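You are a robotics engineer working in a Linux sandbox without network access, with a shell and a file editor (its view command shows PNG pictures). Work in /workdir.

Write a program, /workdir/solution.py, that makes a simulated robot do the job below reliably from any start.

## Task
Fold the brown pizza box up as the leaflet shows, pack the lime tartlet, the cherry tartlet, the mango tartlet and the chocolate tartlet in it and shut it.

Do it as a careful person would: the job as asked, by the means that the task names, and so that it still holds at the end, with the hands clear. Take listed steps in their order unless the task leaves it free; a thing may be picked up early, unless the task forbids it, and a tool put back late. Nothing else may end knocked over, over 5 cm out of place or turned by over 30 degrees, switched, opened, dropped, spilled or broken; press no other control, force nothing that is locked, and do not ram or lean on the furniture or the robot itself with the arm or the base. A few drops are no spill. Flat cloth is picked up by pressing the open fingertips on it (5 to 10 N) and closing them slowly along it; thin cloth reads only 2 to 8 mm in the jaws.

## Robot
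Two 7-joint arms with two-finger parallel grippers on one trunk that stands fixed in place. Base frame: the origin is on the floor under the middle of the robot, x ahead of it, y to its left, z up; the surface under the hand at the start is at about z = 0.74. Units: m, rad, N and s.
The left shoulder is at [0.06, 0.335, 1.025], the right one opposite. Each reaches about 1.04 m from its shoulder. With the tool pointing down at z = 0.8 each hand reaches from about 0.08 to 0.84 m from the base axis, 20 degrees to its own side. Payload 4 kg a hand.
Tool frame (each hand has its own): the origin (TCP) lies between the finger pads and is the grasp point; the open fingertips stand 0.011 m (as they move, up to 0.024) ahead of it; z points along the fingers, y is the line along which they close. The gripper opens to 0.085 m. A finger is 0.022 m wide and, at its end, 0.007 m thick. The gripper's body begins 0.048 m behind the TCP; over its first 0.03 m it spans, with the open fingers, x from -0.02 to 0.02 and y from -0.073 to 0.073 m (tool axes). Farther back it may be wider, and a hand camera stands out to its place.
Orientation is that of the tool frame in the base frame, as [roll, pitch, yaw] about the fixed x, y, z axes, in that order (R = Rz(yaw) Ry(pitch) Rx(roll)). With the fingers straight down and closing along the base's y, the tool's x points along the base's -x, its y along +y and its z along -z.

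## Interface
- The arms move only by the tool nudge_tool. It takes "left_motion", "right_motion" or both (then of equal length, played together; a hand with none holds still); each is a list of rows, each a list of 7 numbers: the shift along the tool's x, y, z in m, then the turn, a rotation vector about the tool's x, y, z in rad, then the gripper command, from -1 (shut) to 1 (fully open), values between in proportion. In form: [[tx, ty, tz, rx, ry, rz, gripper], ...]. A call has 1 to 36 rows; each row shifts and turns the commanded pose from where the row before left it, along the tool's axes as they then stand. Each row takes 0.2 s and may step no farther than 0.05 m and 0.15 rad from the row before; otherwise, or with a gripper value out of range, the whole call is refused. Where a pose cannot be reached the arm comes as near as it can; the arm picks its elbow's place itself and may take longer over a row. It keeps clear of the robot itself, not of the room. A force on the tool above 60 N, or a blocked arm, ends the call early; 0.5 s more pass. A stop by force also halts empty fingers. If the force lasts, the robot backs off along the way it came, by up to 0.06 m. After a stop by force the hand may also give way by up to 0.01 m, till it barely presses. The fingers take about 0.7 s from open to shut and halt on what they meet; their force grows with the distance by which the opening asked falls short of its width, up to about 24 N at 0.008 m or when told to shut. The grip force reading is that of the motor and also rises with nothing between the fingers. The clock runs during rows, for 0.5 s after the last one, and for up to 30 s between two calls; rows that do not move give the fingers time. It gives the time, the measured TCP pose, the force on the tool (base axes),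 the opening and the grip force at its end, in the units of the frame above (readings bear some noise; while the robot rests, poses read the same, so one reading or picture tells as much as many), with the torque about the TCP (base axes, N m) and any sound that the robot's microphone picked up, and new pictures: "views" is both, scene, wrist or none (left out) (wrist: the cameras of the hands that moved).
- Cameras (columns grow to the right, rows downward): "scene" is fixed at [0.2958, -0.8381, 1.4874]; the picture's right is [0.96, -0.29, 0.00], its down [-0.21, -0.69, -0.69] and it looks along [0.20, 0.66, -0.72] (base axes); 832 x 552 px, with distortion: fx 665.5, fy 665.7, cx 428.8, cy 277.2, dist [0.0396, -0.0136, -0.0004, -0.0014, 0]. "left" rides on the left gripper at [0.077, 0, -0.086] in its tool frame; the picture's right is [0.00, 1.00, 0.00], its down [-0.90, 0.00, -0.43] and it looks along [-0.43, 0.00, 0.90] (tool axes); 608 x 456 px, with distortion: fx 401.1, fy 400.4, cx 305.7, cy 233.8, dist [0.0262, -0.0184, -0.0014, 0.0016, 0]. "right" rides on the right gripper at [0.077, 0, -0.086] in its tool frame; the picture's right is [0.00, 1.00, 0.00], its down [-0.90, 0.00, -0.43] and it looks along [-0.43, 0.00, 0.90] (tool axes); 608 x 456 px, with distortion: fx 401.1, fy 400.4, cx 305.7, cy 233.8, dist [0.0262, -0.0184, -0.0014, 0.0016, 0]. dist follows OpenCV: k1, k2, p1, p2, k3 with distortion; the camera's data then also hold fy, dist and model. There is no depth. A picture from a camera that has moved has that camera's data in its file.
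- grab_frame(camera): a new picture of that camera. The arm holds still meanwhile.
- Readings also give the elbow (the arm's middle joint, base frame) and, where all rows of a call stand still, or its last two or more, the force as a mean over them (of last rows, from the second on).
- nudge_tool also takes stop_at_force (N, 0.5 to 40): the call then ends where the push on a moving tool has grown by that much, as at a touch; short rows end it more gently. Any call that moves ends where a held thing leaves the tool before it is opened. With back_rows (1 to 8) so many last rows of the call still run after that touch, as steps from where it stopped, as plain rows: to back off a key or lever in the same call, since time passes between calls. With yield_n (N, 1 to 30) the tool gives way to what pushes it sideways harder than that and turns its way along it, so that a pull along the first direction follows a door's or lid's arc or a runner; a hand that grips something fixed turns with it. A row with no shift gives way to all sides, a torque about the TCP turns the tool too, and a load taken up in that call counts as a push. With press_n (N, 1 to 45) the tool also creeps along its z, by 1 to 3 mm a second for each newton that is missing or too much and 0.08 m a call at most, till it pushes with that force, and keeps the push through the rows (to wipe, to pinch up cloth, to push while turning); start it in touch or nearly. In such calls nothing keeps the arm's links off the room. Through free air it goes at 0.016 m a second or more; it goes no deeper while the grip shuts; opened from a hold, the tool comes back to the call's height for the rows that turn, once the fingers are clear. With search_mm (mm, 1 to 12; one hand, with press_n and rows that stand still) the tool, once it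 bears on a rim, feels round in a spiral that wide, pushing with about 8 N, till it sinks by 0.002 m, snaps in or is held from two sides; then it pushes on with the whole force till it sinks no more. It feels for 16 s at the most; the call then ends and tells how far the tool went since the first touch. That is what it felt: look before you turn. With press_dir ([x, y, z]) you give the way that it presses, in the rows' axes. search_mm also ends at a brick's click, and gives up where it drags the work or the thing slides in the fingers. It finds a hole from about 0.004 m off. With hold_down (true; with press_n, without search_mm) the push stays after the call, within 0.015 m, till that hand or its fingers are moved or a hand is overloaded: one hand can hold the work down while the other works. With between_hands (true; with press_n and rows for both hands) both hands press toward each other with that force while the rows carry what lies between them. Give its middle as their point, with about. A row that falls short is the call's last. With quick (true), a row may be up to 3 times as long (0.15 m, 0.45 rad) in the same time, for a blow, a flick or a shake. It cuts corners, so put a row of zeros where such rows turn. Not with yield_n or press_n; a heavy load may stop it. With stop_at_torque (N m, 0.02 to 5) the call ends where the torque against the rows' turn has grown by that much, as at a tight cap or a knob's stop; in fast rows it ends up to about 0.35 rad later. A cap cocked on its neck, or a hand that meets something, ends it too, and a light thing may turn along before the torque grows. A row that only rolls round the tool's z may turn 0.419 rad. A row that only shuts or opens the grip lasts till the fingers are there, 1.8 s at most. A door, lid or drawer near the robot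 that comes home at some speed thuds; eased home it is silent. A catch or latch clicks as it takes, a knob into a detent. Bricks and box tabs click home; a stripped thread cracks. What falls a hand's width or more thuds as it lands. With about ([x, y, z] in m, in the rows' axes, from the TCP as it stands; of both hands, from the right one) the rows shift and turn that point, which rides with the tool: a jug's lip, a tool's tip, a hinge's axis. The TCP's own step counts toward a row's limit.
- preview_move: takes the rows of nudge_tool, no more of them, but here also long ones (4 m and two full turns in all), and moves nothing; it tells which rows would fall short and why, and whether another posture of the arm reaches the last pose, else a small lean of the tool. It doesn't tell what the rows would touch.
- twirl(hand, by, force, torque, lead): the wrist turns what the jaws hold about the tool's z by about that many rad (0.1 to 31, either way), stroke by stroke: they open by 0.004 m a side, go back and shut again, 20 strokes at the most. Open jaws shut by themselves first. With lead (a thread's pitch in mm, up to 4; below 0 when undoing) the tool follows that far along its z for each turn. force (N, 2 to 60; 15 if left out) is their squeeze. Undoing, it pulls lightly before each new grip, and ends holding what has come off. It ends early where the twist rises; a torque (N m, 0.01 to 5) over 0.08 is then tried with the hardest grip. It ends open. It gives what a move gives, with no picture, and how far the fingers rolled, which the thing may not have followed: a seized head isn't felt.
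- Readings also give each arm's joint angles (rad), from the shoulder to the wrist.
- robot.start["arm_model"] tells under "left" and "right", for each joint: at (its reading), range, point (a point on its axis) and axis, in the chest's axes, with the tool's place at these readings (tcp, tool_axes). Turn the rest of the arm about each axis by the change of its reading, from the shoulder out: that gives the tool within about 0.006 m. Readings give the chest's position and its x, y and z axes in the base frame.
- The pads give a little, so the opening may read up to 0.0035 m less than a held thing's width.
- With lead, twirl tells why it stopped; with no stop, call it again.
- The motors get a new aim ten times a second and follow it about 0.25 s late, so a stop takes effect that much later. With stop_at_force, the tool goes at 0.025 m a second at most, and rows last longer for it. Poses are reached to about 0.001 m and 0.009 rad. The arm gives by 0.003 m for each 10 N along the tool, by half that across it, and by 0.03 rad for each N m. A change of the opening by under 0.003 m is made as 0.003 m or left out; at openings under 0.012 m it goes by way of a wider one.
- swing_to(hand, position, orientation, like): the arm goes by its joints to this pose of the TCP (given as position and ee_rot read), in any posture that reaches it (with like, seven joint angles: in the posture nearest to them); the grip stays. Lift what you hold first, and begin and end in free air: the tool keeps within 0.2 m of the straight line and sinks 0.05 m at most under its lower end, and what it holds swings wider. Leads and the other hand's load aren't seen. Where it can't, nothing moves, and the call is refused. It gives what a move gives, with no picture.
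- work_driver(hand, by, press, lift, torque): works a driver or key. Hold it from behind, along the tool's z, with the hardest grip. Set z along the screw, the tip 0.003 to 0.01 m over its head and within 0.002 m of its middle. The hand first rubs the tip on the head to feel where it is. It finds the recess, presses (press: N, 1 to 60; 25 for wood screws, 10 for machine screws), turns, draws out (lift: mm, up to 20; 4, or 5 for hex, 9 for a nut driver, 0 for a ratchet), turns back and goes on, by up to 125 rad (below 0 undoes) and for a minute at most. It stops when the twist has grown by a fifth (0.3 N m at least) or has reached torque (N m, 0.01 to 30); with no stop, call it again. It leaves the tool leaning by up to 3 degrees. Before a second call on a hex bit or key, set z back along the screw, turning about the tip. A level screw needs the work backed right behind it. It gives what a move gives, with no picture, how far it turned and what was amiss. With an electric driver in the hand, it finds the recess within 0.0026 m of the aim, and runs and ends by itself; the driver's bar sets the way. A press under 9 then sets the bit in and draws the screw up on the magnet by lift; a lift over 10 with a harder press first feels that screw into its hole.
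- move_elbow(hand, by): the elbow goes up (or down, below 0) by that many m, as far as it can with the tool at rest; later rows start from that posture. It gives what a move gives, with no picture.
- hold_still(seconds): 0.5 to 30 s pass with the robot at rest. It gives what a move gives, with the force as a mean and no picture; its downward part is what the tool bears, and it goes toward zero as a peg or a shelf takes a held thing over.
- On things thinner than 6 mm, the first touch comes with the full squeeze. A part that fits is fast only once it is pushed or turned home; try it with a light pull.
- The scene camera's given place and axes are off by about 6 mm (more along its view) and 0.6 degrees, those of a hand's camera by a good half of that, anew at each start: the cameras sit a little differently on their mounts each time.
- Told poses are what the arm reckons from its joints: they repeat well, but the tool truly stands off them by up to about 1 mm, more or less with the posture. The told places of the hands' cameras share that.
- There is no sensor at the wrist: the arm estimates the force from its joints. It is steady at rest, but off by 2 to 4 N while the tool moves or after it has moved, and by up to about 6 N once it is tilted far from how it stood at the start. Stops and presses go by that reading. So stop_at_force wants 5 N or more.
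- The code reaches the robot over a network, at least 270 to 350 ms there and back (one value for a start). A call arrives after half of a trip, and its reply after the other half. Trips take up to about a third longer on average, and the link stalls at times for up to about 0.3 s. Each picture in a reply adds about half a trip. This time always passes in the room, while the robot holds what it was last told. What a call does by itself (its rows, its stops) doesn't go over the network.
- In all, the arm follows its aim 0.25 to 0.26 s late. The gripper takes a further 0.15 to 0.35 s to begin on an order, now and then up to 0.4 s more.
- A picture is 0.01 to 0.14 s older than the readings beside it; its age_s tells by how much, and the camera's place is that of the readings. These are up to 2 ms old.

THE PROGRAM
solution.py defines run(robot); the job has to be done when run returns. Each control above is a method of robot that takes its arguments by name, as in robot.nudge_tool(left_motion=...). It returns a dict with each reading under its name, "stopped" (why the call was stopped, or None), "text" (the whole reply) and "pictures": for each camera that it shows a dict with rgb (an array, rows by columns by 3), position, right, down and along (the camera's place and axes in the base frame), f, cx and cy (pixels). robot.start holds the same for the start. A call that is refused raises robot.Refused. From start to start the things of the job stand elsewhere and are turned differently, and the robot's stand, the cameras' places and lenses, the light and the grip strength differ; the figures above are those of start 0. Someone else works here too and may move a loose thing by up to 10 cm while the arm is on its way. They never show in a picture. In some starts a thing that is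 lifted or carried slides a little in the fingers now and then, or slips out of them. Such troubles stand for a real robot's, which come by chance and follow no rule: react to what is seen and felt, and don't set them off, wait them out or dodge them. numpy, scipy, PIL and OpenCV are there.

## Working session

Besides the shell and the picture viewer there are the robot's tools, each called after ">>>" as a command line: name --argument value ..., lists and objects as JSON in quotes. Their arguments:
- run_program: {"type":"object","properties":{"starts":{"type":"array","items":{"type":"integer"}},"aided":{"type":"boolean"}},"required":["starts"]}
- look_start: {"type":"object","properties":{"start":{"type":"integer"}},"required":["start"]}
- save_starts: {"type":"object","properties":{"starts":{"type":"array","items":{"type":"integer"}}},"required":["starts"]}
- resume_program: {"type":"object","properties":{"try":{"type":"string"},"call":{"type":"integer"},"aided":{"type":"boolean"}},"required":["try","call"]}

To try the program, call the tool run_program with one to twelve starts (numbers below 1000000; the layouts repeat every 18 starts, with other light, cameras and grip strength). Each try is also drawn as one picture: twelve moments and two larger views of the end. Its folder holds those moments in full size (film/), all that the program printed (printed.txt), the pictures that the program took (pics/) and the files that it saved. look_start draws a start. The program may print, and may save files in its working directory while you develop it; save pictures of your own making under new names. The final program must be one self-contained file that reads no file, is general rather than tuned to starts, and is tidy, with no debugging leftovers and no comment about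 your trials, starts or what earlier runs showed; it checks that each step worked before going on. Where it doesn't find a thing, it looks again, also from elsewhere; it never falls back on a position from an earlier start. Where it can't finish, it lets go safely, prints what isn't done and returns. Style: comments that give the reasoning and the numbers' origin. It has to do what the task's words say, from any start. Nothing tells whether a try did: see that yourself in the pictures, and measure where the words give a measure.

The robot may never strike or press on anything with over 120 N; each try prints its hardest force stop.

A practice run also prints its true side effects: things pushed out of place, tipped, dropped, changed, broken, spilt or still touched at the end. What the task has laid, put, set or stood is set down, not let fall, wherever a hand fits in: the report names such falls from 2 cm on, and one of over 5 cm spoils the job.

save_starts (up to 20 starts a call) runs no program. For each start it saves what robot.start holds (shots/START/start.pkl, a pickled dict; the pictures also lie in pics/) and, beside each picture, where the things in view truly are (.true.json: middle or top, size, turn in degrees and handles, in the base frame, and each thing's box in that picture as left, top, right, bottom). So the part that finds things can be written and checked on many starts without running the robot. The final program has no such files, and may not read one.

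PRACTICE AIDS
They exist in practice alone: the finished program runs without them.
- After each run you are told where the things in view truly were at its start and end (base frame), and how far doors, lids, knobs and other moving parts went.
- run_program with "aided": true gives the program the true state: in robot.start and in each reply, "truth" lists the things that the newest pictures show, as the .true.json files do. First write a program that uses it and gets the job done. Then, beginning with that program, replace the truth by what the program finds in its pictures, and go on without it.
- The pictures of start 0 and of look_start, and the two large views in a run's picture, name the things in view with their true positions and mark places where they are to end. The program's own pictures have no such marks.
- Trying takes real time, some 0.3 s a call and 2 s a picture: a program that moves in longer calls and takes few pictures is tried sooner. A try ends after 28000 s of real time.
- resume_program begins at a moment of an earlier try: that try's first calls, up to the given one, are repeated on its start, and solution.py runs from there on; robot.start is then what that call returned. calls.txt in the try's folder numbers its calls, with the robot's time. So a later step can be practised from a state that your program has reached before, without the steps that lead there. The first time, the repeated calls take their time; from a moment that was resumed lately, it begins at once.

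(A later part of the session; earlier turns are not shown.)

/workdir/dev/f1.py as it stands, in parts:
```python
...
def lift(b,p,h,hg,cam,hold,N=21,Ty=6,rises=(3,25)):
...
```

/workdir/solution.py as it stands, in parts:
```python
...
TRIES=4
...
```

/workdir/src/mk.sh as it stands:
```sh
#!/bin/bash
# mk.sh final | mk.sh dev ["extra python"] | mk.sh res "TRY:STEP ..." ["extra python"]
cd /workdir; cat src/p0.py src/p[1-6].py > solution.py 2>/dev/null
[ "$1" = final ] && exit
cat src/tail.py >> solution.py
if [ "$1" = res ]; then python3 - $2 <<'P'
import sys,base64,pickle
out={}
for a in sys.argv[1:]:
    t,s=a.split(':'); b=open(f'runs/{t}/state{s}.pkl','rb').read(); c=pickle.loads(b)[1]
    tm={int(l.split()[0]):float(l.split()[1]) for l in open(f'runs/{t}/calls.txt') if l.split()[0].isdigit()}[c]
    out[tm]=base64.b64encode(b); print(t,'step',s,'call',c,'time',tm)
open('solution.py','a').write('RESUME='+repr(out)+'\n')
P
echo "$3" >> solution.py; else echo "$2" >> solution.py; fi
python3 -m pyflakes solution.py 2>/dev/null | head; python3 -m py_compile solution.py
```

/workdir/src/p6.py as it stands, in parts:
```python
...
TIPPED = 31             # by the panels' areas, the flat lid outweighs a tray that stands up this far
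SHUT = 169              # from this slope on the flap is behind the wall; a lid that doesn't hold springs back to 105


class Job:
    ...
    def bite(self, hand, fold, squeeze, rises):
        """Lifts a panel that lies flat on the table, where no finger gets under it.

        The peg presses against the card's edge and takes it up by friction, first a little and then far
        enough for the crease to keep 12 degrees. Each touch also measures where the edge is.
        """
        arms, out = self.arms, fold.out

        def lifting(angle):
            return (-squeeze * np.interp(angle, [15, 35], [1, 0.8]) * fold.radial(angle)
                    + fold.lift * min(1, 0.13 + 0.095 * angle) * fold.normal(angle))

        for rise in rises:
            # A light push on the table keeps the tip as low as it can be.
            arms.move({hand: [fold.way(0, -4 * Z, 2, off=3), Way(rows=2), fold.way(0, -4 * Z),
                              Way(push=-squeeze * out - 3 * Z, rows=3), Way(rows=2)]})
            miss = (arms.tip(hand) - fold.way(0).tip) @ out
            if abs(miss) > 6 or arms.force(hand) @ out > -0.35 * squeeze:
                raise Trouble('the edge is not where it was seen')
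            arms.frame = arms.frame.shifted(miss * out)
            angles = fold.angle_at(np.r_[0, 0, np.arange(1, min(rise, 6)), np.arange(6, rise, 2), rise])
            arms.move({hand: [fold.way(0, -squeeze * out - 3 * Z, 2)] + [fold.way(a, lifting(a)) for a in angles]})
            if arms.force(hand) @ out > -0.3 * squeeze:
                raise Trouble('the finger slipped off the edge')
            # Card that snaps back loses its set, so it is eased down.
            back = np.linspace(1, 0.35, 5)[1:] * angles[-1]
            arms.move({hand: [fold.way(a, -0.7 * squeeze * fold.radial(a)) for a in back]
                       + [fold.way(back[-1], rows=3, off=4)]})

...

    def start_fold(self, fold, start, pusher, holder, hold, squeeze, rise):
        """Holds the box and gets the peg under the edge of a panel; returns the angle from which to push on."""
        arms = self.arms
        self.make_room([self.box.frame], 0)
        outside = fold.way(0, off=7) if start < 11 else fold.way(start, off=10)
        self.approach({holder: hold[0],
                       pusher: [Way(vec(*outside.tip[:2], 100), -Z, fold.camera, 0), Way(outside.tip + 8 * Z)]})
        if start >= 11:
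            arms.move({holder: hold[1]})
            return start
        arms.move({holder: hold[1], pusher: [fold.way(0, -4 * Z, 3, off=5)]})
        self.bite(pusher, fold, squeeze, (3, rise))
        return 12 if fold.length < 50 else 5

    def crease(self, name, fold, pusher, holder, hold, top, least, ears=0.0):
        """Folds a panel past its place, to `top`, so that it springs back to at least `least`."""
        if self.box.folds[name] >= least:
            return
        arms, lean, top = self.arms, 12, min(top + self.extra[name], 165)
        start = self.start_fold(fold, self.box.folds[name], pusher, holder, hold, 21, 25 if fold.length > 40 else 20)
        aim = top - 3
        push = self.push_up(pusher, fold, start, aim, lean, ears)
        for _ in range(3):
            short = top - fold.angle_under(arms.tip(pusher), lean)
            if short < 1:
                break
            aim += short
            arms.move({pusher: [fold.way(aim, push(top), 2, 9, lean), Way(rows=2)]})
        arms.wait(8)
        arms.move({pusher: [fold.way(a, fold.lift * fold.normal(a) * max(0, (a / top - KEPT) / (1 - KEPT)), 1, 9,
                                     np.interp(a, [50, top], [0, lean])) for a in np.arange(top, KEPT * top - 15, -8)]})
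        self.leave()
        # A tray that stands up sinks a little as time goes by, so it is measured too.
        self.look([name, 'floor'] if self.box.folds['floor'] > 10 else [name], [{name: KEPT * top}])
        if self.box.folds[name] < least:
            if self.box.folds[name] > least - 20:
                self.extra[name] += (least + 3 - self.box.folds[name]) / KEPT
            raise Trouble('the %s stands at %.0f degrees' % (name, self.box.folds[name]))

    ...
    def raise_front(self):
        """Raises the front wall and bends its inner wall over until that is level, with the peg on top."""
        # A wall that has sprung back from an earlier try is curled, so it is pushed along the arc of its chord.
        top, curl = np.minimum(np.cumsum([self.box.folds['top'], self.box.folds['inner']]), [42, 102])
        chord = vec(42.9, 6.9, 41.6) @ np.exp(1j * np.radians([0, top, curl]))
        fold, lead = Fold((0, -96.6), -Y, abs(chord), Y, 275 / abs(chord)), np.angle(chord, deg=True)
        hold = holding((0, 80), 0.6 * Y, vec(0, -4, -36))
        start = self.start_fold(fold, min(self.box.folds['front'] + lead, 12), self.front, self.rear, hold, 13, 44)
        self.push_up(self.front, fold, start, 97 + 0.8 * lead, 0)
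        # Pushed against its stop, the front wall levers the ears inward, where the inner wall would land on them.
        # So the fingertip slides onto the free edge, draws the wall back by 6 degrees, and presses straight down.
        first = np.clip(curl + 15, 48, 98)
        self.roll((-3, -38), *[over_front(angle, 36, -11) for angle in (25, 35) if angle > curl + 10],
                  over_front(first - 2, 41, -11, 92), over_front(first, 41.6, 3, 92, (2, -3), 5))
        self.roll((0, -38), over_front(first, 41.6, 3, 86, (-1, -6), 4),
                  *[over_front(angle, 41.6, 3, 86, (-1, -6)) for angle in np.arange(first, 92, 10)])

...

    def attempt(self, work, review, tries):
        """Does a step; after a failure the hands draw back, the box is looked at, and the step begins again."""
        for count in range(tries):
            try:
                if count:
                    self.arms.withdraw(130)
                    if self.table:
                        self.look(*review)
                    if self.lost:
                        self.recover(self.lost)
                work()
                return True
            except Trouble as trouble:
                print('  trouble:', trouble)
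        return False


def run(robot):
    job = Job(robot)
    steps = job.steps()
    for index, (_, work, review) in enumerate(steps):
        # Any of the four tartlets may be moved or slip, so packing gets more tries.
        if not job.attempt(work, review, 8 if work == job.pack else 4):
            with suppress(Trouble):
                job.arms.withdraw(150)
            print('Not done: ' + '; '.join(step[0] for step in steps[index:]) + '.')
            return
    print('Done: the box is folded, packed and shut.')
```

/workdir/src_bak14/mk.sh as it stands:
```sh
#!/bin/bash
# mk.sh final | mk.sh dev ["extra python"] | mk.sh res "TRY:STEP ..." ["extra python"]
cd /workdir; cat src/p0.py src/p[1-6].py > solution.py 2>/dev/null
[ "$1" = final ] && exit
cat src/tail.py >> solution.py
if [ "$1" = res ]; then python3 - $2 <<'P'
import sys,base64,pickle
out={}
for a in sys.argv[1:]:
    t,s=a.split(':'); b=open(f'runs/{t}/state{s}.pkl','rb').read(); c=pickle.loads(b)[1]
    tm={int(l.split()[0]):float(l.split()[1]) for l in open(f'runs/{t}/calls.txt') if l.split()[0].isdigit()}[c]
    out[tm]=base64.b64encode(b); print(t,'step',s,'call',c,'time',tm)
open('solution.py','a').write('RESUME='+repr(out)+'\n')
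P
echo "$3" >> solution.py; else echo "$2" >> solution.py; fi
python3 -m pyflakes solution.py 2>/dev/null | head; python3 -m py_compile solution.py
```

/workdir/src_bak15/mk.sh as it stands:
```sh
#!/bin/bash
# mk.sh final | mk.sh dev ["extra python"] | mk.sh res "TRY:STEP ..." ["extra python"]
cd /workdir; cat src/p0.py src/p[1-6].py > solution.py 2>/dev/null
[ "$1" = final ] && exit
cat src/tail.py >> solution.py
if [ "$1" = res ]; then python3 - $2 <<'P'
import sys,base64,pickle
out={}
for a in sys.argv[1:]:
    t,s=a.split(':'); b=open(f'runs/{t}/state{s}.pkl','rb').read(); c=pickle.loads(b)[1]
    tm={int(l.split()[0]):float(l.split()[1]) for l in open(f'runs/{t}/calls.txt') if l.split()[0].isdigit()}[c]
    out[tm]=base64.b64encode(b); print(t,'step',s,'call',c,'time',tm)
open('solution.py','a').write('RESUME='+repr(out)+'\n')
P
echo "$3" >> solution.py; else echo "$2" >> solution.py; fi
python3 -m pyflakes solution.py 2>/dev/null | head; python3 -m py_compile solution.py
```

```bash
cd /workdir; python3 - <<'P'
s=open('src/p6.py').read()
def rep(a,b):
    global s
    assert s.count(a)==1,(a,s.count(a))
    s=s.replace(a,b)
rep("""        The peg presses against the card's edge and takes it up by friction, first a little and then far
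        enough for the crease to keep 12 degrees. Each touch also measures where the edge is.
""","""        The peg presses against the card's edge and takes it up by friction, by one of `rises` after the other, until
        the crease keeps about 10 degrees. Each touch measures where the edge is, and starts again from the table.
""")
rep("def start_fold(self, fold, start, pusher, holder, hold, squeeze, rise):","def start_fold(self, fold, start, pusher, holder, hold, squeeze, rises):")
rep("self.bite(pusher, fold, squeeze, (3, rise))","self.bite(pusher, fold, squeeze, rises)")
rep("""        start = self.start_fold(fold, self.box.folds[name], pusher, holder, hold, 21, 25 if fold.length > 40 else 20)
""","""        # The edge creeps down the peg as it is lifted, the more the shorter the panel, so short ones get a stage more.
        rises = (3, 25) if fold.length > 40 else (3, 13, 20)
        start = self.start_fold(fold, self.box.folds[name], pusher, holder, hold, 21, rises)
""")
rep("""        start = self.start_fold(fold, min(self.box.folds['front'] + lead, 12), self.front, self.rear, hold, 13, 44)
""","""        start = self.start_fold(fold, min(self.box.folds['front'] + lead, 12), self.front, self.rear, hold, 13, (3, 44))
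""")
rep("""    def attempt(self, work, review, tries):""","""    def attempt(self, work, review):""")
rep("""        for count in range(tries):""","""        for count in range(TRIES):""")
rep("""        # Any of the four tartlets may be moved or slip, so packing gets more tries.
        if not job.attempt(work, review, 8 if work == job.pack else 4):""","""        if not job.attempt(work, review):""")
rep("""SHUT = 169 ""","""TRIES = 8               # for each step: in packing, any of the four tartlets may be moved and may slip
SHUT = 169 """)
open('src/p6.py','w').write(s)
P
python3 - <<'P'
s=open('/workdir/src/p6.py').read()
a="TRIES = 8               # for each step: in packing, any of the four tartlets may be moved and may slip\n"
s=s.replace(a,'')
b="SHUT = 169              # from this slope on the flap is behind the wall; a lid that doesn't hold springs back to 105\n"
assert b in s
s=s.replace(b,b+"\nTRIES = 8               # for each step; in packing, each of the four tartlets may be moved and may slip\n")
open('/workdir/src/p6.py','w').write(s)
P
diff src_bak15/p6.py src/p6.py; src/mk.sh final; awk 'length>120' solution.py; python3 -m pyflakes solution.py; md5sum solution.py
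```

```text
28a29,30
> TRIES = 8               # for each step; in packing, each of the four tartlets may be moved and may slip
> 
453,454c455,456
<         The peg presses against the card's edge and takes it up by friction, first a little and then far
<         enough for the crease to keep 12 degrees. Each touch also measures where the edge is.
---
>         The peg presses against the card's edge and takes it up by friction, by one of `rises` after the other, until
>         the crease keeps about 10 degrees. Each touch measures where the edge is, and starts again from the table.
500c502
<     def start_fold(self, fold, start, pusher, holder, hold, squeeze, rise):
---
>     def start_fold(self, fold, start, pusher, holder, hold, squeeze, rises):
511c513
<         self.bite(pusher, fold, squeeze, (3, rise))
---
>         self.bite(pusher, fold, squeeze, rises)
519c521,523
<         start = self.start_fold(fold, self.box.folds[name], pusher, holder, hold, 21, 25 if fold.length > 40 else 20)
---
>         # The edge creeps down the peg as it is lifted, the more the shorter the panel, so short ones get a stage more.
>         rises = (3, 25) if fold.length > 40 else (3, 13, 20)
>         start = self.start_fold(fold, self.box.folds[name], pusher, holder, hold, 21, rises)
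585c589
<         start = self.start_fold(fold, min(self.box.folds['front'] + lead, 12), self.front, self.rear, hold, 13, 44)
---
>         start = self.start_fold(fold, min(self.box.folds['front'] + lead, 12), self.front, self.rear, hold, 13, (3, 44))
824c828
<     def attempt(self, work, review, tries):
---
>     def attempt(self, work, review):
826c830
<         for count in range(tries):
---
>         for count in range(TRIES):
845,846c849
<         # Any of the four tartlets may be moved or slip, so packing gets more tries.
<         if not job.attempt(work, review, 8 if work == job.pack else 4):
---
>         if not job.attempt(work, review):
dba170f9524bd526d10604a701b4ea16  solution.py
python3.13: No module named pyflakes
```

```bash
cd /workdir; python3 - <<'P'
s=open('src/p6.py').read()
a="        # The edge creeps down the peg as it is lifted, the more the shorter the panel, so short ones get a stage more.\n"
b="        # An edge lags behind the peg in a long lift. The lid's short panels have less to spare and get a stage more.\n"
assert a in s
open('src/p6.py','w').write(s.replace(a,b))
P
src/mk.sh final; awk 'length>120' solution.py; python3 -m py_compile solution.py; md5sum solution.py; cp solution.py dev/final_115.py
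```

```text
eb3315e7395ba165c988a29fa1adad57  solution.py
```

>>> run_program --starts '[280,281,282,283,284,285,286,287,288,289,290,291]'

```text
start 280: the program ran to its end; ended at 838 s after 228 calls; force stops 0; side effects: none; picture: runs/115_start280/film.png
truly, at the start (base frame, m): brown pizza box middle [0.609, -0.036, 0.741], turned 21.0 degrees; lime tartlet middle [0.637, 0.361, 0.755], turned 104.0 degrees; brown pizza box inside top [0.608, -0.035, 0.743], turned 21.0 degrees; cherry tartlet middle [0.55, -0.292, 0.755], turned -65.0 degrees; mango tartlet middle [0.816, 0.283, 0.755], turned -19.0 degrees; chocolate tartlet middle [0.654, -0.352, 0.755], turned 143.0 degrees; brown pizza box left front ear middle [0.546, -0.189, 0.741], turned to 0.0 degrees (shut 90.0, open 0.0); brown pizza box inner wall middle [0.669, -0.193, 0.741], turned to 0.0 degrees (shut 90.0, open 0.0); brown pizza box wall top middle [0.66, -0.17, 0.741], turned to 0.0 degrees (shut 90.0, open 0.0); brown pizza box lid middle [0.526, 0.18, 0.741], turned to 0.0 degrees (shut 90.0, open 0.0); brown pizza box front wall middle [0.651, -0.147, 0.741], turned to -0.0 degrees (shut 90.0, open 0.0); brown pizza box left lid wing middle [0.428, 0.145, 0.741], turned to 0.0 degrees (shut 90.0, open 0.0); brown pizza box back wall middle [0.567, 0.074, 0.741], turned to -0.0 degrees (shut 90.0, open 0.0); brown pizza box right lid wing middle [0.622, 0.219, 0.741], turned to 0.0 degrees (shut 90.0, open 0.0); brown pizza box lid flap middle [0.488, 0.281, 0.741], turned to 0.0 degrees (shut 90.0, open 0.0); brown pizza box left back ear middle [0.461, 0.033, 0.741], turned to 0.0 degrees (shut 90.0, open 0.0)
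truly, at the end (base frame, m): brown pizza box middle [0.572, -0.075, 0.741], turned 0.0 degrees; brown pizza box inside top [0.572, -0.073, 0.743], turned 0.0 degrees; brown pizza box wall top middle [0.571, -0.168, 0.785], turned to 90.0 degrees (shut 90.0, open 0.0); brown pizza box front wall middle [0.571, -0.172, 0.763], turned to 89.3 degrees (shut 90.0, open 0.0); brown pizza box lid flap middle [0.571, -0.16, 0.765], turned to 85.9 degrees (shut 90.0, open 0.0); brown pizza box inner wall middle [0.571, -0.165, 0.763], turned to 89.0 degrees (shut 90.0, open 0.0); brown pizza box lid middle [0.572, -0.068, 0.783], turned to 93.6 degrees (shut 90.0, open 0.0); brown pizza box left lid wing middle [0.486, -0.07, 0.767], turned to 93.7 degrees (shut 90.0, open 0.0); brown pizza box right lid wing middle [0.657, -0.071, 0.767], turned to 95.0 degrees (shut 90.0, open 0.0); brown pizza box left side middle [0.48, -0.074, 0.763], turned to 89.3 degrees (shut 90.0, open 0.0); brown pizza box right side middle [0.663, -0.075, 0.763], turned to 89.8 degrees (shut 90.0, open 0.0); brown pizza box back wall middle [0.572, 0.023, 0.763], turned to 87.1 degrees (shut 90.0, open 0.0)
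truly, parts that move: brown pizza box left front ear turns from 90 (shut) to 0 (open) degrees: 0 at the start, -28 to 143.2 on the way, 89.5 at the end; brown pizza box inner wall turns from 90 (shut) to 0 (open) degrees: 0 at the start, 0 to 105.4 on the way, 89 at the end; brown pizza box wall top turns from 90 (shut) to 0 (open) degrees: 0 at the start, 0 to 97.8 on the way, 90 at the end; brown pizza box lid turns from 90 (shut) to 0 (open) degrees: 0 at the start, -1.2 to 93.6 on the way, 93.6 at the end; brown pizza box front wall turns from 90 (shut) to 0 (open) degrees: -0 at the start, -0.1 to 91.9 on the way, 89.3 at the end; brown pizza box left lid wing turns from 90 (shut) to 0 (open) degrees: 0 at the start, 0 to 157.1 on the way, 93.7 at the end; brown pizza box back wall turns from 90 (shut) to 0 (open) degrees: -0 at the start, -0.2 to 90.6 on the way, 87.1 at the end; brown pizza box right lid wing turns from 90 (shut) to 0 (open) degrees: 0 at the start, 0 to 159.4 on the way, 95 at the end
Done: the box is folded, packed and shut.

start 281: the program ran to its end; ended at 846 s after 229 calls; force stops 0; side effects: none; picture: runs/115_start281/film.png
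truly, at the start (base frame, m): brown pizza box middle [0.594, 0.064, 0.741], turned 168.0 degrees; lime tartlet middle [0.613, 0.391, 0.755], turned 145.0 degrees; brown pizza box inside top [0.594, 0.062, 0.743], turned 168.0 degrees; cherry tartlet middle [0.48, -0.336, 0.755], turned 38.0 degrees; mango tartlet middle [0.799, 0.408, 0.755], turned -168.0 degrees; chocolate tartlet middle [0.679, -0.343, 0.755], turned -90.0 degrees; brown pizza box right front ear middle [0.509, 0.205, 0.741], turned to -0.0 degrees (shut 90.0, open 0.0); brown pizza box inner wall middle [0.629, 0.228, 0.741], turned to 0.0 degrees (shut 90.0, open 0.0); brown pizza box wall top middle [0.624, 0.204, 0.741], turned to 0.0 degrees (shut 90.0, open 0.0); brown pizza box front wall middle [0.619, 0.18, 0.741], turned to -0.0 degrees (shut 90.0, open 0.0); brown pizza box right lid wing middle [0.444, -0.144, 0.741], turned to 0.0 degrees (shut 90.0, open 0.0); brown pizza box right back ear middle [0.459, -0.028, 0.741], turned to 0.0 degrees (shut 90.0, open 0.0); brown pizza box lid middle [0.546, -0.162, 0.741], turned to 0.0 degrees (shut 90.0, open 0.0); brown pizza box right side middle [0.484, 0.087, 0.741], turned to 0.0 degrees (shut 90.0, open 0.0); brown pizza box left front ear middle [0.73, 0.158, 0.741], turned to -0.0 degrees (shut 90.0, open 0.0); brown pizza box back wall middle [0.57, -0.052, 0.741], turned to -0.0 degrees (shut 90.0, open 0.0)
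truly, at the end (base frame, m): brown pizza box middle [0.55, 0.072, 0.741], turned 179.0 degrees; brown pizza box inside top [0.55, 0.07, 0.743], turned 179.0 degrees; brown pizza box wall top middle [0.551, 0.165, 0.784], turned to 91.0 degrees (shut 90.0, open 0.0); brown pizza box front wall middle [0.551, 0.169, 0.763], turned to 89.3 degrees (shut 90.0, open 0.0); brown pizza box lid flap middle [0.551, 0.157, 0.765], turned to 85.9 degrees (shut 90.0, open 0.0); brown pizza box inner wall middle [0.551, 0.162, 0.763], turned to 88.1 degrees (shut 90.0, open 0.0); brown pizza box lid middle [0.55, 0.065, 0.783], turned to 93.6 degrees (shut 90.0, open 0.0); brown pizza box right lid wing middle [0.464, 0.069, 0.767], turned to 94.1 degrees (shut 90.0, open 0.0); brown pizza box left lid wing middle [0.635, 0.066, 0.767], turned to 94.6 degrees (shut 90.0, open 0.0); brown pizza box right side middle [0.458, 0.073, 0.763], turned to 89.6 degrees (shut 90.0, open 0.0); brown pizza box left side middle [0.642, 0.071, 0.763], turned to 89.5 degrees (shut 90.0, open 0.0); brown pizza box back wall middle [0.548, -0.026, 0.763], turned to 87.1 degrees (shut 90.0, open 0.0); brown pizza box right back ear middle [0.481, -0.021, 0.763], turned to 89.3 degrees (shut 90.0, open 0.0); box leaflet middle [0.886, 0.054, 0.873], turned -90.0 degrees
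truly, parts that move: brown pizza box right front ear turns from 90 (shut) to 0 (open) degrees: -0 at the start, -27.9 to 149.1 on the way, 89.5 at the end; brown pizza box inner wall turns from 90 (shut) to 0 (open) degrees: 0 at the start, 0 to 104 on the way, 88.1 at the end; brown pizza box wall top turns from 90 (shut) to 0 (open) degrees: 0 at the start, 0 to 97.7 on the way, 91 at the end; brown pizza box front wall turns from 90 (shut) to 0 (open) degrees: -0 at the start, -0 to 92 on the way, 89.3 at the end; brown pizza box right lid wing turns from 90 (shut) to 0 (open) degrees: 0 at the start, 0 to 157.8 on the way, 94.1 at the end; brown pizza box right back ear turns from 90 (shut) to 0 (open) degrees: 0 at the start, -27.9 to 147 on the way, 89.3 at the end; brown pizza box lid turns from 90 (shut) to 0 (open) degrees: 0 at the start, -1.3 to 93.6 on the way, 93.6 at the end; brown pizza box right side turns from 90 (shut) to 0 (open) degrees: 0 at the start, 0 to 146.4 on the way, 89.6 at the end
  trouble: a move ended early (stopped in row 9 (left hand): the held thing left the tool; the commanded pose is now the measured one)
Done: the box is folded, packed and shut.

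start 282: the program ran to its end; ended at 869 s after 233 calls; force stops 0; side effects: none; picture: runs/115_start282/film.png
truly, at the start (base frame, m): brown pizza box middle [0.578, -0.032, 0.741], turned -14.0 degrees; lime tartlet middle [0.674, 0.386, 0.755], turned -102.0 degrees; brown pizza box inside top [0.578, -0.03, 0.743], turned -14.0 degrees; cherry tartlet middle [0.436, -0.38, 0.755], turned -177.0 degrees; mango tartlet middle [0.439, 0.305, 0.755], turned 88.0 degrees; chocolate tartlet middle [0.607, -0.449, 0.755], turned -84.0 degrees; brown pizza box inner wall middle [0.538, -0.195, 0.741], turned to 0.0 degrees (shut 90.0, open 0.0); brown pizza box wall top middle [0.544, -0.171, 0.741], turned to 0.0 degrees (shut 90.0, open 0.0); brown pizza box front wall middle [0.55, -0.147, 0.741], turned to -0.0 degrees (shut 90.0, open 0.0); brown pizza box right front ear middle [0.659, -0.176, 0.741], turned to -0.0 degrees (shut 90.0, open 0.0); brown pizza box left back ear middle [0.496, 0.109, 0.741], turned to 0.0 degrees (shut 90.0, open 0.0); brown pizza box left front ear middle [0.439, -0.122, 0.741], turned to -0.0 degrees (shut 90.0, open 0.0); box leaflet middle [0.823, -0.228, 0.873], turned -93.0 degrees; brown pizza box left side middle [0.468, -0.005, 0.741], turned to 0.0 degrees (shut 90.0, open 0.0); brown pizza box left lid wing middle [0.533, 0.22, 0.741], turned to 0.0 degrees (shut 90.0, open 0.0); brown pizza box back wall middle [0.606, 0.083, 0.741], turned to -0.0 degrees (shut 90.0, open 0.0)
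truly, at the end (base frame, m): brown pizza box middle [0.534, -0.075, 0.741], turned 1.0 degrees; brown pizza box inside top [0.534, -0.073, 0.743], turned 1.0 degrees; brown pizza box wall top middle [0.535, -0.168, 0.785], turned to 89.8 degrees (shut 90.0, open 0.0); brown pizza box front wall middle [0.535, -0.171, 0.763], turned to 89.3 degrees (shut 90.0, open 0.0); brown pizza box lid flap middle [0.534, -0.16, 0.765], turned to 85.9 degrees (shut 90.0, open 0.0); brown pizza box inner wall middle [0.534, -0.164, 0.763], turned to 89.3 degrees (shut 90.0, open 0.0); brown pizza box lid middle [0.534, -0.068, 0.783], turned to 93.6 degrees (shut 90.0, open 0.0); brown pizza box left lid wing middle [0.448, -0.071, 0.767], turned to 95.0 degrees (shut 90.0, open 0.0); brown pizza box right lid wing middle [0.619, -0.069, 0.767], turned to 94.3 degrees (shut 90.0, open 0.0); brown pizza box left side middle [0.442, -0.075, 0.763], turned to 89.5 degrees (shut 90.0, open 0.0); brown pizza box right side middle [0.625, -0.074, 0.763], turned to 89.2 degrees (shut 90.0, open 0.0); box leaflet middle [0.823, -0.228, 0.873], turned -93.0 degrees; brown pizza box back wall middle [0.533, 0.023, 0.763], turned to 87.1 degrees (shut 90.0, open 0.0)
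truly, parts that move: brown pizza box inner wall turns from 90 (shut) to 0 (open) degrees: 0 at the start, 0 to 105.2 on the way, 89.3 at the end; brown pizza box wall top turns from 90 (shut) to 0 (open) degrees: 0 at the start, 0 to 97.6 on the way, 89.8 at the end; brown pizza box front wall turns from 90 (shut) to 0 (open) degrees: -0 at the start, -0.1 to 91.7 on the way, 89.3 at the end; brown pizza box right front ear turns from 90 (shut) to 0 (open) degrees: -0 at the start, -27.9 to 147.1 on the way, 89.5 at the end; brown pizza box left back ear turns from 90 (shut) to 0 (open) degrees: 0 at the start, -27.9 to 146.7 on the way, 89.3 at the end; brown pizza box left front ear turns from 90 (shut) to 0 (open) degrees: -0 at the start, -27.9 to 148.5 on the way, 89.5 at the end; brown pizza box left side turns from 90 (shut) to 0 (open) degrees: 0 at the start, 0 to 146.4 on the way, 89.5 at the end; brown pizza box left lid wing turns from 90 (shut) to 0 (open) degrees: 0 at the start, 0 to 159.1 on the way, 95 at the end
  trouble: the mango tartlet was not where it had been
Done: the box is folded, packed and shut.

start 283: the program ran to its end; ended at 816 s after 214 calls; force stops 0; side effects: none; picture: runs/115_start283/film.png
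truly, at the start (base frame, m): brown pizza box middle [0.594, 0.038, 0.741], turned 21.0 degrees; lime tartlet middle [0.524, 0.456, 0.755], turned 36.0 degrees; brown pizza box inside top [0.593, 0.039, 0.743], turned 21.0 degrees; cherry tartlet middle [0.521, -0.352, 0.755], turned 170.0 degrees; mango tartlet middle [0.764, 0.333, 0.755], turned -83.0 degrees; chocolate tartlet middle [0.637, -0.342, 0.755], turned -146.0 degrees; brown pizza box left front ear middle [0.532, -0.115, 0.741], turned to 0.0 degrees (shut 90.0, open 0.0); brown pizza box inner wall middle [0.654, -0.119, 0.741], turned to 0.0 degrees (shut 90.0, open 0.0); brown pizza box wall top middle [0.646, -0.096, 0.741], turned to 0.0 degrees (shut 90.0, open 0.0); brown pizza box front wall middle [0.637, -0.073, 0.741], turned to -0.0 degrees (shut 90.0, open 0.0); brown pizza box lid middle [0.51, 0.253, 0.741], turned to 0.0 degrees (shut 90.0, open 0.0); brown pizza box left side middle [0.488, -0.003, 0.741], turned to 0.0 degrees (shut 90.0, open 0.0); brown pizza box left lid wing middle [0.412, 0.218, 0.741], turned to 0.0 degrees (shut 90.0, open 0.0); brown pizza box lid flap middle [0.471, 0.354, 0.741], turned to 0.0 degrees (shut 90.0, open 0.0); brown pizza box right lid wing middle [0.606, 0.293, 0.741], turned to 0.0 degrees (shut 90.0, open 0.0); brown pizza box back wall middle [0.551, 0.148, 0.741], turned to -0.0 degrees (shut 90.0, open 0.0)
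truly, at the end (base frame, m): brown pizza box middle [0.547, -0.075, 0.741], turned 0.0 degrees; brown pizza box inside top [0.547, -0.074, 0.743], turned 0.0 degrees; brown pizza box wall top middle [0.547, -0.169, 0.784], turned to 91.2 degrees (shut 90.0, open 0.0); brown pizza box front wall middle [0.547, -0.172, 0.763], turned to 89.3 degrees (shut 90.0, open 0.0); brown pizza box lid flap middle [0.547, -0.161, 0.765], turned to 85.9 degrees (shut 90.0, open 0.0); brown pizza box inner wall middle [0.547, -0.165, 0.763], turned to 87.8 degrees (shut 90.0, open 0.0); brown pizza box lid middle [0.547, -0.068, 0.783], turned to 93.7 degrees (shut 90.0, open 0.0); brown pizza box left lid wing middle [0.461, -0.071, 0.767], turned to 94.0 degrees (shut 90.0, open 0.0); brown pizza box right lid wing middle [0.632, -0.071, 0.767], turned to 94.8 degrees (shut 90.0, open 0.0); brown pizza box left side middle [0.455, -0.075, 0.763], turned to 89.7 degrees (shut 90.0, open 0.0); brown pizza box right side middle [0.638, -0.076, 0.763], turned to 89.3 degrees (shut 90.0, open 0.0); brown pizza box back wall middle [0.547, 0.022, 0.763], turned to 87.1 degrees (shut 90.0, open 0.0); box leaflet middle [0.874, 0.047, 0.873], turned -83.0 degrees
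truly, parts that move: brown pizza box left front ear turns from 90 (shut) to 0 (open) degrees: 0 at the start, -27.9 to 151.1 on the way, 89.5 at the end; brown pizza box inner wall turns from 90 (shut) to 0 (open) degrees: 0 at the start, 0 to 103.7 on the way, 87.8 at the end; brown pizza box wall top turns from 90 (shut) to 0 (open) degrees: 0 at the start, 0 to 97.7 on the way, 91.2 at the end; brown pizza box front wall turns from 90 (shut) to 0 (open) degrees: -0 at the start, -0.1 to 91.8 on the way, 89.3 at the end; brown pizza box lid turns from 90 (shut) to 0 (open) degrees: 0 at the start, -1.3 to 93.7 on the way, 93.7 at the end; brown pizza box left side turns from 90 (shut) to 0 (open) degrees: 0 at the start, 0 to 146.5 on the way, 89.7 at the end; brown pizza box left lid wing turns from 90 (shut) to 0 (open) degrees: 0 at the start, 0 to 157.4 on the way, 94 at the end; brown pizza box lid flap turns from 90 (shut) to 0 (open) degrees: 0 at the start, 0 to 115.8 on the way, 85.9 at the end
Done: the box is folded, packed and shut.

start 284: the program ran to its end; ended at 802 s after 214 calls; force stops 0; side effects: none; picture: runs/115_start284/film.png
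truly, at the start (base frame, m): brown pizza box middle [0.636, -0.062, 0.741], turned 31.0 degrees; lime tartlet middle [0.49, 0.384, 0.755], turned -75.0 degrees; brown pizza box inside top [0.635, -0.06, 0.743], turned 31.0 degrees; cherry tartlet middle [0.669, -0.346, 0.755], turned 83.0 degrees; mango tartlet middle [0.739, 0.329, 0.755], turned 162.0 degrees; chocolate tartlet middle [0.815, -0.337, 0.755], turned 76.0 degrees; brown pizza box left side middle [0.538, -0.119, 0.741], turned to 0.0 degrees (shut 90.0, open 0.0); brown pizza box left front ear middle [0.599, -0.223, 0.741], turned to 0.0 degrees (shut 90.0, open 0.0); brown pizza box left lid wing middle [0.427, 0.087, 0.741], turned to 0.0 degrees (shut 90.0, open 0.0); brown pizza box lid flap middle [0.463, 0.231, 0.741], turned to 0.0 degrees (shut 90.0, open 0.0); brown pizza box lid middle [0.518, 0.137, 0.741], turned to 0.0 degrees (shut 90.0, open 0.0); brown pizza box left back ear middle [0.478, -0.018, 0.741], turned to 0.0 degrees (shut 90.0, open 0.0); brown pizza box front wall middle [0.696, -0.164, 0.741], turned to -0.0 degrees (shut 90.0, open 0.0); brown pizza box wall top middle [0.708, -0.185, 0.741], turned to 0.0 degrees (shut 90.0, open 0.0); brown pizza box inner wall middle [0.721, -0.206, 0.741], turned to 0.0 degrees (shut 90.0, open 0.0); brown pizza box right lid wing middle [0.606, 0.193, 0.741], turned to 0.0 degrees (shut 90.0, open 0.0)
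truly, at the end (base frame, m): brown pizza box middle [0.57, -0.071, 0.741], turned 1.0 degrees; brown pizza box inside top [0.57, -0.069, 0.743], turned 1.0 degrees; brown pizza box wall top middle [0.572, -0.164, 0.785], turned to 90.1 degrees (shut 90.0, open 0.0); brown pizza box front wall middle [0.572, -0.168, 0.763], turned to 89.3 degrees (shut 90.0, open 0.0); brown pizza box lid flap middle [0.572, -0.156, 0.765], turned to 86.0 degrees (shut 90.0, open 0.0); brown pizza box inner wall middle [0.572, -0.16, 0.763], turned to 89.0 degrees (shut 90.0, open 0.0); brown pizza box lid middle [0.57, -0.064, 0.783], turned to 93.5 degrees (shut 90.0, open 0.0); brown pizza box left lid wing middle [0.485, -0.068, 0.767], turned to 95.5 degrees (shut 90.0, open 0.0); brown pizza box right lid wing middle [0.656, -0.065, 0.767], turned to 94.2 degrees (shut 90.0, open 0.0); brown pizza box right side middle [0.662, -0.069, 0.763], turned to 89.7 degrees (shut 90.0, open 0.0); brown pizza box left side middle [0.478, -0.073, 0.763], turned to 89.2 degrees (shut 90.0, open 0.0); brown pizza box back wall middle [0.568, 0.027, 0.763], turned to 87.2 degrees (shut 90.0, open 0.0)
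truly, parts that move: brown pizza box left side turns from 90 (shut) to 0 (open) degrees: 0 at the start, 0 to 146.3 on the way, 89.2 at the end; brown pizza box left front ear turns from 90 (shut) to 0 (open) degrees: 0 at the start, -27.9 to 148.4 on the way, 89.5 at the end; brown pizza box left lid wing turns from 90 (shut) to 0 (open) degrees: 0 at the start, 0 to 159.7 on the way, 95.5 at the end; brown pizza box lid flap turns from 90 (shut) to 0 (open) degrees: 0 at the start, 0 to 117 on the way, 86 at the end; brown pizza box lid turns from 90 (shut) to 0 (open) degrees: 0 at the start, -1.1 to 93.5 on the way, 93.5 at the end; brown pizza box left back ear turns from 90 (shut) to 0 (open) degrees: 0 at the start, -27.9 to 144.4 on the way, 89.3 at the end; brown pizza box front wall turns from 90 (shut) to 0 (open) degrees: -0 at the start, -0 to 92.2 on the way, 89.3 at the end; brown pizza box wall top turns from 90 (shut) to 0 (open) degrees: 0 at the start, 0 to 97.8 on the way, 90.1 at the end
Done: the box is folded, packed and shut.

start 285: the program ran to its end; ended at 856 s after 231 calls; force stops 0; side effects: none; picture: runs/115_start285/film.png
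truly, at the start (base frame, m): brown pizza box middle [0.645, -0.053, 0.741], turned -8.0 degrees; lime tartlet middle [0.539, 0.329, 0.755], turned -127.0 degrees; brown pizza box inside top [0.646, -0.052, 0.743], turned -8.0 degrees; cherry tartlet middle [0.613, -0.382, 0.755], turned -115.0 degrees; mango tartlet middle [0.727, 0.367, 0.755], turned 175.0 degrees; chocolate tartlet middle [0.733, -0.299, 0.755], turned 100.0 degrees; brown pizza box left lid wing middle [0.575, 0.193, 0.741], turned to 0.0 degrees (shut 90.0, open 0.0); brown pizza box left back ear middle [0.55, 0.079, 0.741], turned to 0.0 degrees (shut 90.0, open 0.0); brown pizza box lid middle [0.677, 0.176, 0.741], turned to 0.0 degrees (shut 90.0, open 0.0); brown pizza box lid flap middle [0.692, 0.283, 0.741], turned to 0.0 degrees (shut 90.0, open 0.0); brown pizza box back wall middle [0.662, 0.064, 0.741], turned to -0.0 degrees (shut 90.0, open 0.0); brown pizza box left front ear middle [0.517, -0.157, 0.741], turned to -0.0 degrees (shut 90.0, open 0.0); brown pizza box left side middle [0.533, -0.038, 0.741], turned to 0.0 degrees (shut 90.0, open 0.0); brown pizza box right lid wing middle [0.78, 0.164, 0.741], turned to 0.0 degrees (shut 90.0, open 0.0); brown pizza box inner wall middle [0.622, -0.219, 0.741], turned to 0.0 degrees (shut 90.0, open 0.0); brown pizza box wall top middle [0.626, -0.195, 0.741], turned to 0.0 degrees (shut 90.0, open 0.0)
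truly, at the end (base frame, m): brown pizza box middle [0.621, -0.073, 0.741], turned 0.0 degrees; brown pizza box inside top [0.621, -0.072, 0.743], turned 0.0 degrees; brown pizza box wall top middle [0.622, -0.167, 0.784], turned to 90.8 degrees (shut 90.0, open 0.0); brown pizza box front wall middle [0.622, -0.17, 0.763], turned to 89.3 degrees (shut 90.0, open 0.0); brown pizza box inner wall middle [0.622, -0.163, 0.763], turned to 88.2 degrees (shut 90.0, open 0.0); brown pizza box lid flap middle [0.622, -0.159, 0.764], turned to 85.6 degrees (shut 90.0, open 0.0); brown pizza box lid middle [0.621, -0.066, 0.783], turned to 93.9 degrees (shut 90.0, open 0.0); brown pizza box right lid wing middle [0.707, -0.069, 0.766], turned to 94.7 degrees (shut 90.0, open 0.0); brown pizza box left lid wing middle [0.536, -0.069, 0.766], turned to 95.4 degrees (shut 90.0, open 0.0); brown pizza box right side middle [0.713, -0.073, 0.763], turned to 89.7 degrees (shut 90.0, open 0.0); brown pizza box left side middle [0.53, -0.074, 0.763], turned to 89.3 degrees (shut 90.0, open 0.0); brown pizza box back wall middle [0.621, 0.024, 0.763], turned to 87.2 degrees (shut 90.0, open 0.0); box leaflet middle [0.934, -0.097, 0.873], turned -83.0 degrees
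truly, parts that move: brown pizza box left lid wing turns from 90 (shut) to 0 (open) degrees: 0 at the start, 0 to 159.9 on the way, 95.4 at the end; brown pizza box left back ear turns from 90 (shut) to 0 (open) degrees: 0 at the start, -27.9 to 146.3 on the way, 89.3 at the end; brown pizza box lid turns from 90 (shut) to 0 (open) degrees: 0 at the start, -1.1 to 93.9 on the way, 93.9 at the end; brown pizza box lid flap turns from 90 (shut) to 0 (open) degrees: 0 at the start, 0 to 116.1 on the way, 85.6 at the end; brown pizza box back wall turns from 90 (shut) to 0 (open) degrees: -0 at the start, -0.1 to 90.6 on the way, 87.2 at the end; brown pizza box left front ear turns from 90 (shut) to 0 (open) degrees: -0 at the start, -27.9 to 148.1 on the way, 89.5 at the end; brown pizza box left side turns from 90 (shut) to 0 (open) degrees: 0 at the start, 0 to 146.5 on the way, 89.3 at the end; brown pizza box right lid wing turns from 90 (shut) to 0 (open) degrees: 0 at the start, 0 to 158.9 on the way, 94.7 at the end
Done: the box is folded, packed and shut.

start 286: the program ran to its end; ended at 854 s after 236 calls; force stops 0; side effects: none; picture: runs/115_start286/film.png
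truly, at the start (base frame, m): brown pizza box middle [0.542, -0.037, 0.741], turned -16.0 degrees; lime tartlet middle [0.396, 0.157, 0.755], turned -148.0 degrees; brown pizza box inside top [0.543, -0.035, 0.743], turned -16.0 degrees; cherry tartlet middle [0.442, -0.383, 0.755], turned 96.0 degrees; mango tartlet middle [0.639, 0.377, 0.755], turned -12.0 degrees; chocolate tartlet middle [0.523, -0.318, 0.755], turned -8.0 degrees; brown pizza box left lid wing middle [0.507, 0.217, 0.741], turned to 0.0 degrees (shut 90.0, open 0.0); brown pizza box left back ear middle [0.466, 0.107, 0.741], turned to 0.0 degrees (shut 90.0, open 0.0); brown pizza box lid middle [0.606, 0.185, 0.741], turned to 0.0 degrees (shut 90.0, open 0.0); brown pizza box back wall middle [0.575, 0.077, 0.741], turned to -0.0 degrees (shut 90.0, open 0.0); brown pizza box lid flap middle [0.636, 0.29, 0.741], turned to 0.0 degrees (shut 90.0, open 0.0); brown pizza box inner wall middle [0.496, -0.198, 0.741], turned to 0.0 degrees (shut 90.0, open 0.0); brown pizza box wall top middle [0.503, -0.175, 0.741], turned to 0.0 degrees (shut 90.0, open 0.0); brown pizza box right lid wing middle [0.707, 0.159, 0.741], turned to 0.0 degrees (shut 90.0, open 0.0); brown pizza box left side middle [0.434, -0.006, 0.741], turned to 0.0 degrees (shut 90.0, open 0.0); brown pizza box front wall middle [0.51, -0.151, 0.741], turned to -0.0 degrees (shut 90.0, open 0.0)
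truly, at the end (base frame, m): brown pizza box middle [0.543, -0.071, 0.741], turned 0.0 degrees; brown pizza box inside top [0.543, -0.069, 0.743], turned 0.0 degrees; brown pizza box wall top middle [0.543, -0.164, 0.784], turned to 91.0 degrees (shut 90.0, open 0.0); brown pizza box front wall middle [0.543, -0.168, 0.763], turned to 89.3 degrees (shut 90.0, open 0.0); brown pizza box lid flap middle [0.543, -0.156, 0.764], turned to 85.8 degrees (shut 90.0, open 0.0); brown pizza box inner wall middle [0.543, -0.16, 0.763], turned to 88.0 degrees (shut 90.0, open 0.0); brown pizza box lid middle [0.543, -0.064, 0.783], turned to 93.8 degrees (shut 90.0, open 0.0); brown pizza box left lid wing middle [0.457, -0.066, 0.766], turned to 93.4 degrees (shut 90.0, open 0.0); brown pizza box right lid wing middle [0.629, -0.066, 0.766], turned to 94.4 degrees (shut 90.0, open 0.0); brown pizza box left side middle [0.451, -0.071, 0.763], turned to 89.3 degrees (shut 90.0, open 0.0); brown pizza box right side middle [0.635, -0.071, 0.763], turned to 89.5 degrees (shut 90.0, open 0.0); brown pizza box back wall middle [0.543, 0.027, 0.763], turned to 87.1 degrees (shut 90.0, open 0.0); brown pizza box left back ear middle [0.476, 0.023, 0.763], turned to 89.3 degrees (shut 90.0, open 0.0); box leaflet middle [0.871, -0.027, 0.873], turned -81.0 degrees
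truly, parts that move: brown pizza box left lid wing turns from 90 (shut) to 0 (open) degrees: 0 at the start, 0 to 156.6 on the way, 93.4 at the end; brown pizza box left back ear turns from 90 (shut) to 0 (open) degrees: 0 at the start, -27.9 to 146 on the way, 89.3 at the end; brown pizza box lid turns from 90 (shut) to 0 (open) degrees: 0 at the start, -1.2 to 93.8 on the way, 93.8 at the end; brown pizza box back wall turns from 90 (shut) to 0 (open) degrees: -0 at the start, -0.1 to 90.6 on the way, 87.1 at the end; brown pizza box lid flap turns from 90 (shut) to 0 (open) degrees: 0 at the start, 0 to 117.4 on the way, 85.8 at the end; brown pizza box inner wall turns from 90 (shut) to 0 (open) degrees: 0 at the start, 0 to 105.9 on the way, 88 at the end; brown pizza box wall top turns from 90 (shut) to 0 (open) degrees: 0 at the start, 0 to 97.5 on the way, 91 at the end; brown pizza box right lid wing turns from 90 (shut) to 0 (open) degrees: 0 at the start, 0 to 158.4 on the way, 94.4 at the end
Done: the box is folded, packed and shut.

start 287: the program ran to its end; ended at 820 s after 224 calls; force stops 0; side effects: none; picture: runs/115_start287/film.png
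truly, at the start (base frame, m): brown pizza box middle [0.561, 0.004, 0.741], turned -19.0 degrees; lime tartlet middle [0.497, 0.279, 0.755], turned -158.0 degrees; brown pizza box inside top [0.562, 0.006, 0.743], turned -19.0 degrees; cherry tartlet middle [0.49, -0.468, 0.755], turned 135.0 degrees; mango tartlet middle [0.482, 0.414, 0.755], turned 42.0 degrees; chocolate tartlet middle [0.575, -0.367, 0.755], turned -87.0 degrees; brown pizza box left back ear middle [0.492, 0.152, 0.741], turned to 0.0 degrees (shut 90.0, open 0.0); brown pizza box left lid wing middle [0.538, 0.259, 0.741], turned to 0.0 degrees (shut 90.0, open 0.0); brown pizza box back wall middle [0.599, 0.116, 0.741], turned to -0.0 degrees (shut 90.0, open 0.0); brown pizza box lid middle [0.635, 0.223, 0.741], turned to 0.0 degrees (shut 90.0, open 0.0); brown pizza box left side middle [0.454, 0.04, 0.741], turned to 0.0 degrees (shut 90.0, open 0.0); brown pizza box lid flap middle [0.67, 0.326, 0.741], turned to 0.0 degrees (shut 90.0, open 0.0); brown pizza box inner wall middle [0.507, -0.155, 0.741], turned to 0.0 degrees (shut 90.0, open 0.0); brown pizza box right back ear middle [0.706, 0.079, 0.741], turned to 0.0 degrees (shut 90.0, open 0.0); brown pizza box right lid wing middle [0.734, 0.193, 0.741], turned to 0.0 degrees (shut 90.0, open 0.0); brown pizza box wall top middle [0.515, -0.132, 0.741], turned to 0.0 degrees (shut 90.0, open 0.0)
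truly, at the end (base frame, m): brown pizza box middle [0.57, -0.069, 0.741], turned 0.0 degrees; brown pizza box inside top [0.57, -0.068, 0.743], turned 0.0 degrees; brown pizza box wall top middle [0.571, -0.163, 0.785], turned to 89.8 degrees (shut 90.0, open 0.0); brown pizza box front wall middle [0.571, -0.166, 0.763], turned to 89.3 degrees (shut 90.0, open 0.0); brown pizza box lid flap middle [0.571, -0.155, 0.765], turned to 86.5 degrees (shut 90.0, open 0.0); brown pizza box inner wall middle [0.571, -0.159, 0.763], turned to 89.2 degrees (shut 90.0, open 0.0); brown pizza box lid middle [0.57, -0.062, 0.783], turned to 93.1 degrees (shut 90.0, open 0.0); brown pizza box left lid wing middle [0.484, -0.065, 0.767], turned to 93.4 degrees (shut 90.0, open 0.0); brown pizza box right lid wing middle [0.656, -0.065, 0.767], turned to 94.7 degrees (shut 90.0, open 0.0); brown pizza box left side middle [0.479, -0.069, 0.763], turned to 89.6 degrees (shut 90.0, open 0.0); brown pizza box right side middle [0.662, -0.069, 0.763], turned to 89.2 degrees (shut 90.0, open 0.0); brown pizza box back wall middle [0.57, 0.028, 0.763], turned to 87.5 degrees (shut 90.0, open 0.0); box leaflet middle [0.918, -0.16, 0.873], turned -91.0 degrees
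truly, parts that move: brown pizza box left back ear turns from 90 (shut) to 0 (open) degrees: 0 at the start, -27.9 to 149 on the way, 89.4 at the end; brown pizza box left lid wing turns from 90 (shut) to 0 (open) degrees: 0 at the start, 0 to 156.6 on the way, 93.4 at the end; brown pizza box back wall turns from 90 (shut) to 0 (open) degrees: -0 at the start, -0.2 to 90.7 on the way, 87.5 at the end; brown pizza box lid turns from 90 (shut) to 0 (open) degrees: 0 at the start, -1.3 to 93.1 on the way, 93.1 at the end; brown pizza box left side turns from 90 (shut) to 0 (open) degrees: 0 at the start, 0 to 146.3 on the way, 89.6 at the end; brown pizza box lid flap turns from 90 (shut) to 0 (open) degrees: 0 at the start, 0 to 113.6 on the way, 86.5 at the end; brown pizza box inner wall turns from 90 (shut) to 0 (open) degrees: 0 at the start, 0 to 105.2 on the way, 89.2 at the end; brown pizza box right back ear turns from 90 (shut) to 0 (open) degrees: 0 at the start, -27.9 to 145.2 on the way, 89.3 at the end
Done: the box is folded, packed and shut.

start 288: the program ran to its end; ended at 848 s after 227 calls; force stops 0; side effects: none; picture: runs/115_start288/film.png
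truly, at the start (base frame, m): brown pizza box middle [0.473, -0.071, 0.741], turned 163.0 degrees; lime tartlet middle [0.546, 0.23, 0.755], turned 13.0 degrees; brown pizza box inside top [0.473, -0.073, 0.743], turned 163.0 degrees; cherry tartlet middle [0.511, -0.523, 0.755], turned -168.0 degrees; mango tartlet middle [0.749, 0.186, 0.755], turned -150.0 degrees; chocolate tartlet middle [0.661, -0.372, 0.755], turned 172.0 degrees; brown pizza box left lid wing middle [0.505, -0.325, 0.741], turned to 0.0 degrees (shut 90.0, open 0.0); brown pizza box lid middle [0.407, -0.293, 0.741], turned to 0.0 degrees (shut 90.0, open 0.0); brown pizza box lid flap middle [0.376, -0.397, 0.741], turned to 0.0 degrees (shut 90.0, open 0.0); brown pizza box left back ear middle [0.548, -0.216, 0.741], turned to 0.0 degrees (shut 90.0, open 0.0); brown pizza box right front ear middle [0.399, 0.076, 0.741], turned to 0.0 degrees (shut 90.0, open 0.0); brown pizza box wall top middle [0.514, 0.066, 0.741], turned to 0.0 degrees (shut 90.0, open 0.0); brown pizza box inner wall middle [0.521, 0.089, 0.741], turned to 0.0 degrees (shut 90.0, open 0.0); brown pizza box front wall middle [0.507, 0.042, 0.741], turned to -0.0 degrees (shut 90.0, open 0.0); brown pizza box back wall middle [0.439, -0.185, 0.741], turned to -0.0 degrees (shut 90.0, open 0.0); brown pizza box right lid wing middle [0.307, -0.266, 0.741], turned to 0.0 degrees (shut 90.0, open 0.0)
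truly, at the end (base frame, m): brown pizza box middle [0.501, 0.069, 0.741], turned -179.0 degrees; brown pizza box inside top [0.501, 0.067, 0.743], turned -179.0 degrees; brown pizza box wall top middle [0.5, 0.163, 0.784], turned to 90.8 degrees (shut 90.0, open 0.0); brown pizza box front wall middle [0.5, 0.166, 0.763], turned to 89.3 degrees (shut 90.0, open 0.0); brown pizza box inner wall middle [0.5, 0.159, 0.763], turned to 88.2 degrees (shut 90.0, open 0.0); brown pizza box lid flap middle [0.5, 0.154, 0.764], turned to 85.7 degrees (shut 90.0, open 0.0); brown pizza box lid middle [0.502, 0.062, 0.783], turned to 93.9 degrees (shut 90.0, open 0.0); brown pizza box left lid wing middle [0.587, 0.066, 0.766], turned to 94.3 degrees (shut 90.0, open 0.0); brown pizza box right lid wing middle [0.416, 0.063, 0.766], turned to 95.1 degrees (shut 90.0, open 0.0); brown pizza box left side middle [0.593, 0.071, 0.763], turned to 90.1 degrees (shut 90.0, open 0.0); brown pizza box right side middle [0.41, 0.068, 0.763], turned to 89.3 degrees (shut 90.0, open 0.0); brown pizza box back wall middle [0.503, -0.029, 0.763], turned to 87.2 degrees (shut 90.0, open 0.0); box leaflet middle [0.872, -0.102, 0.873], turned -85.0 degrees
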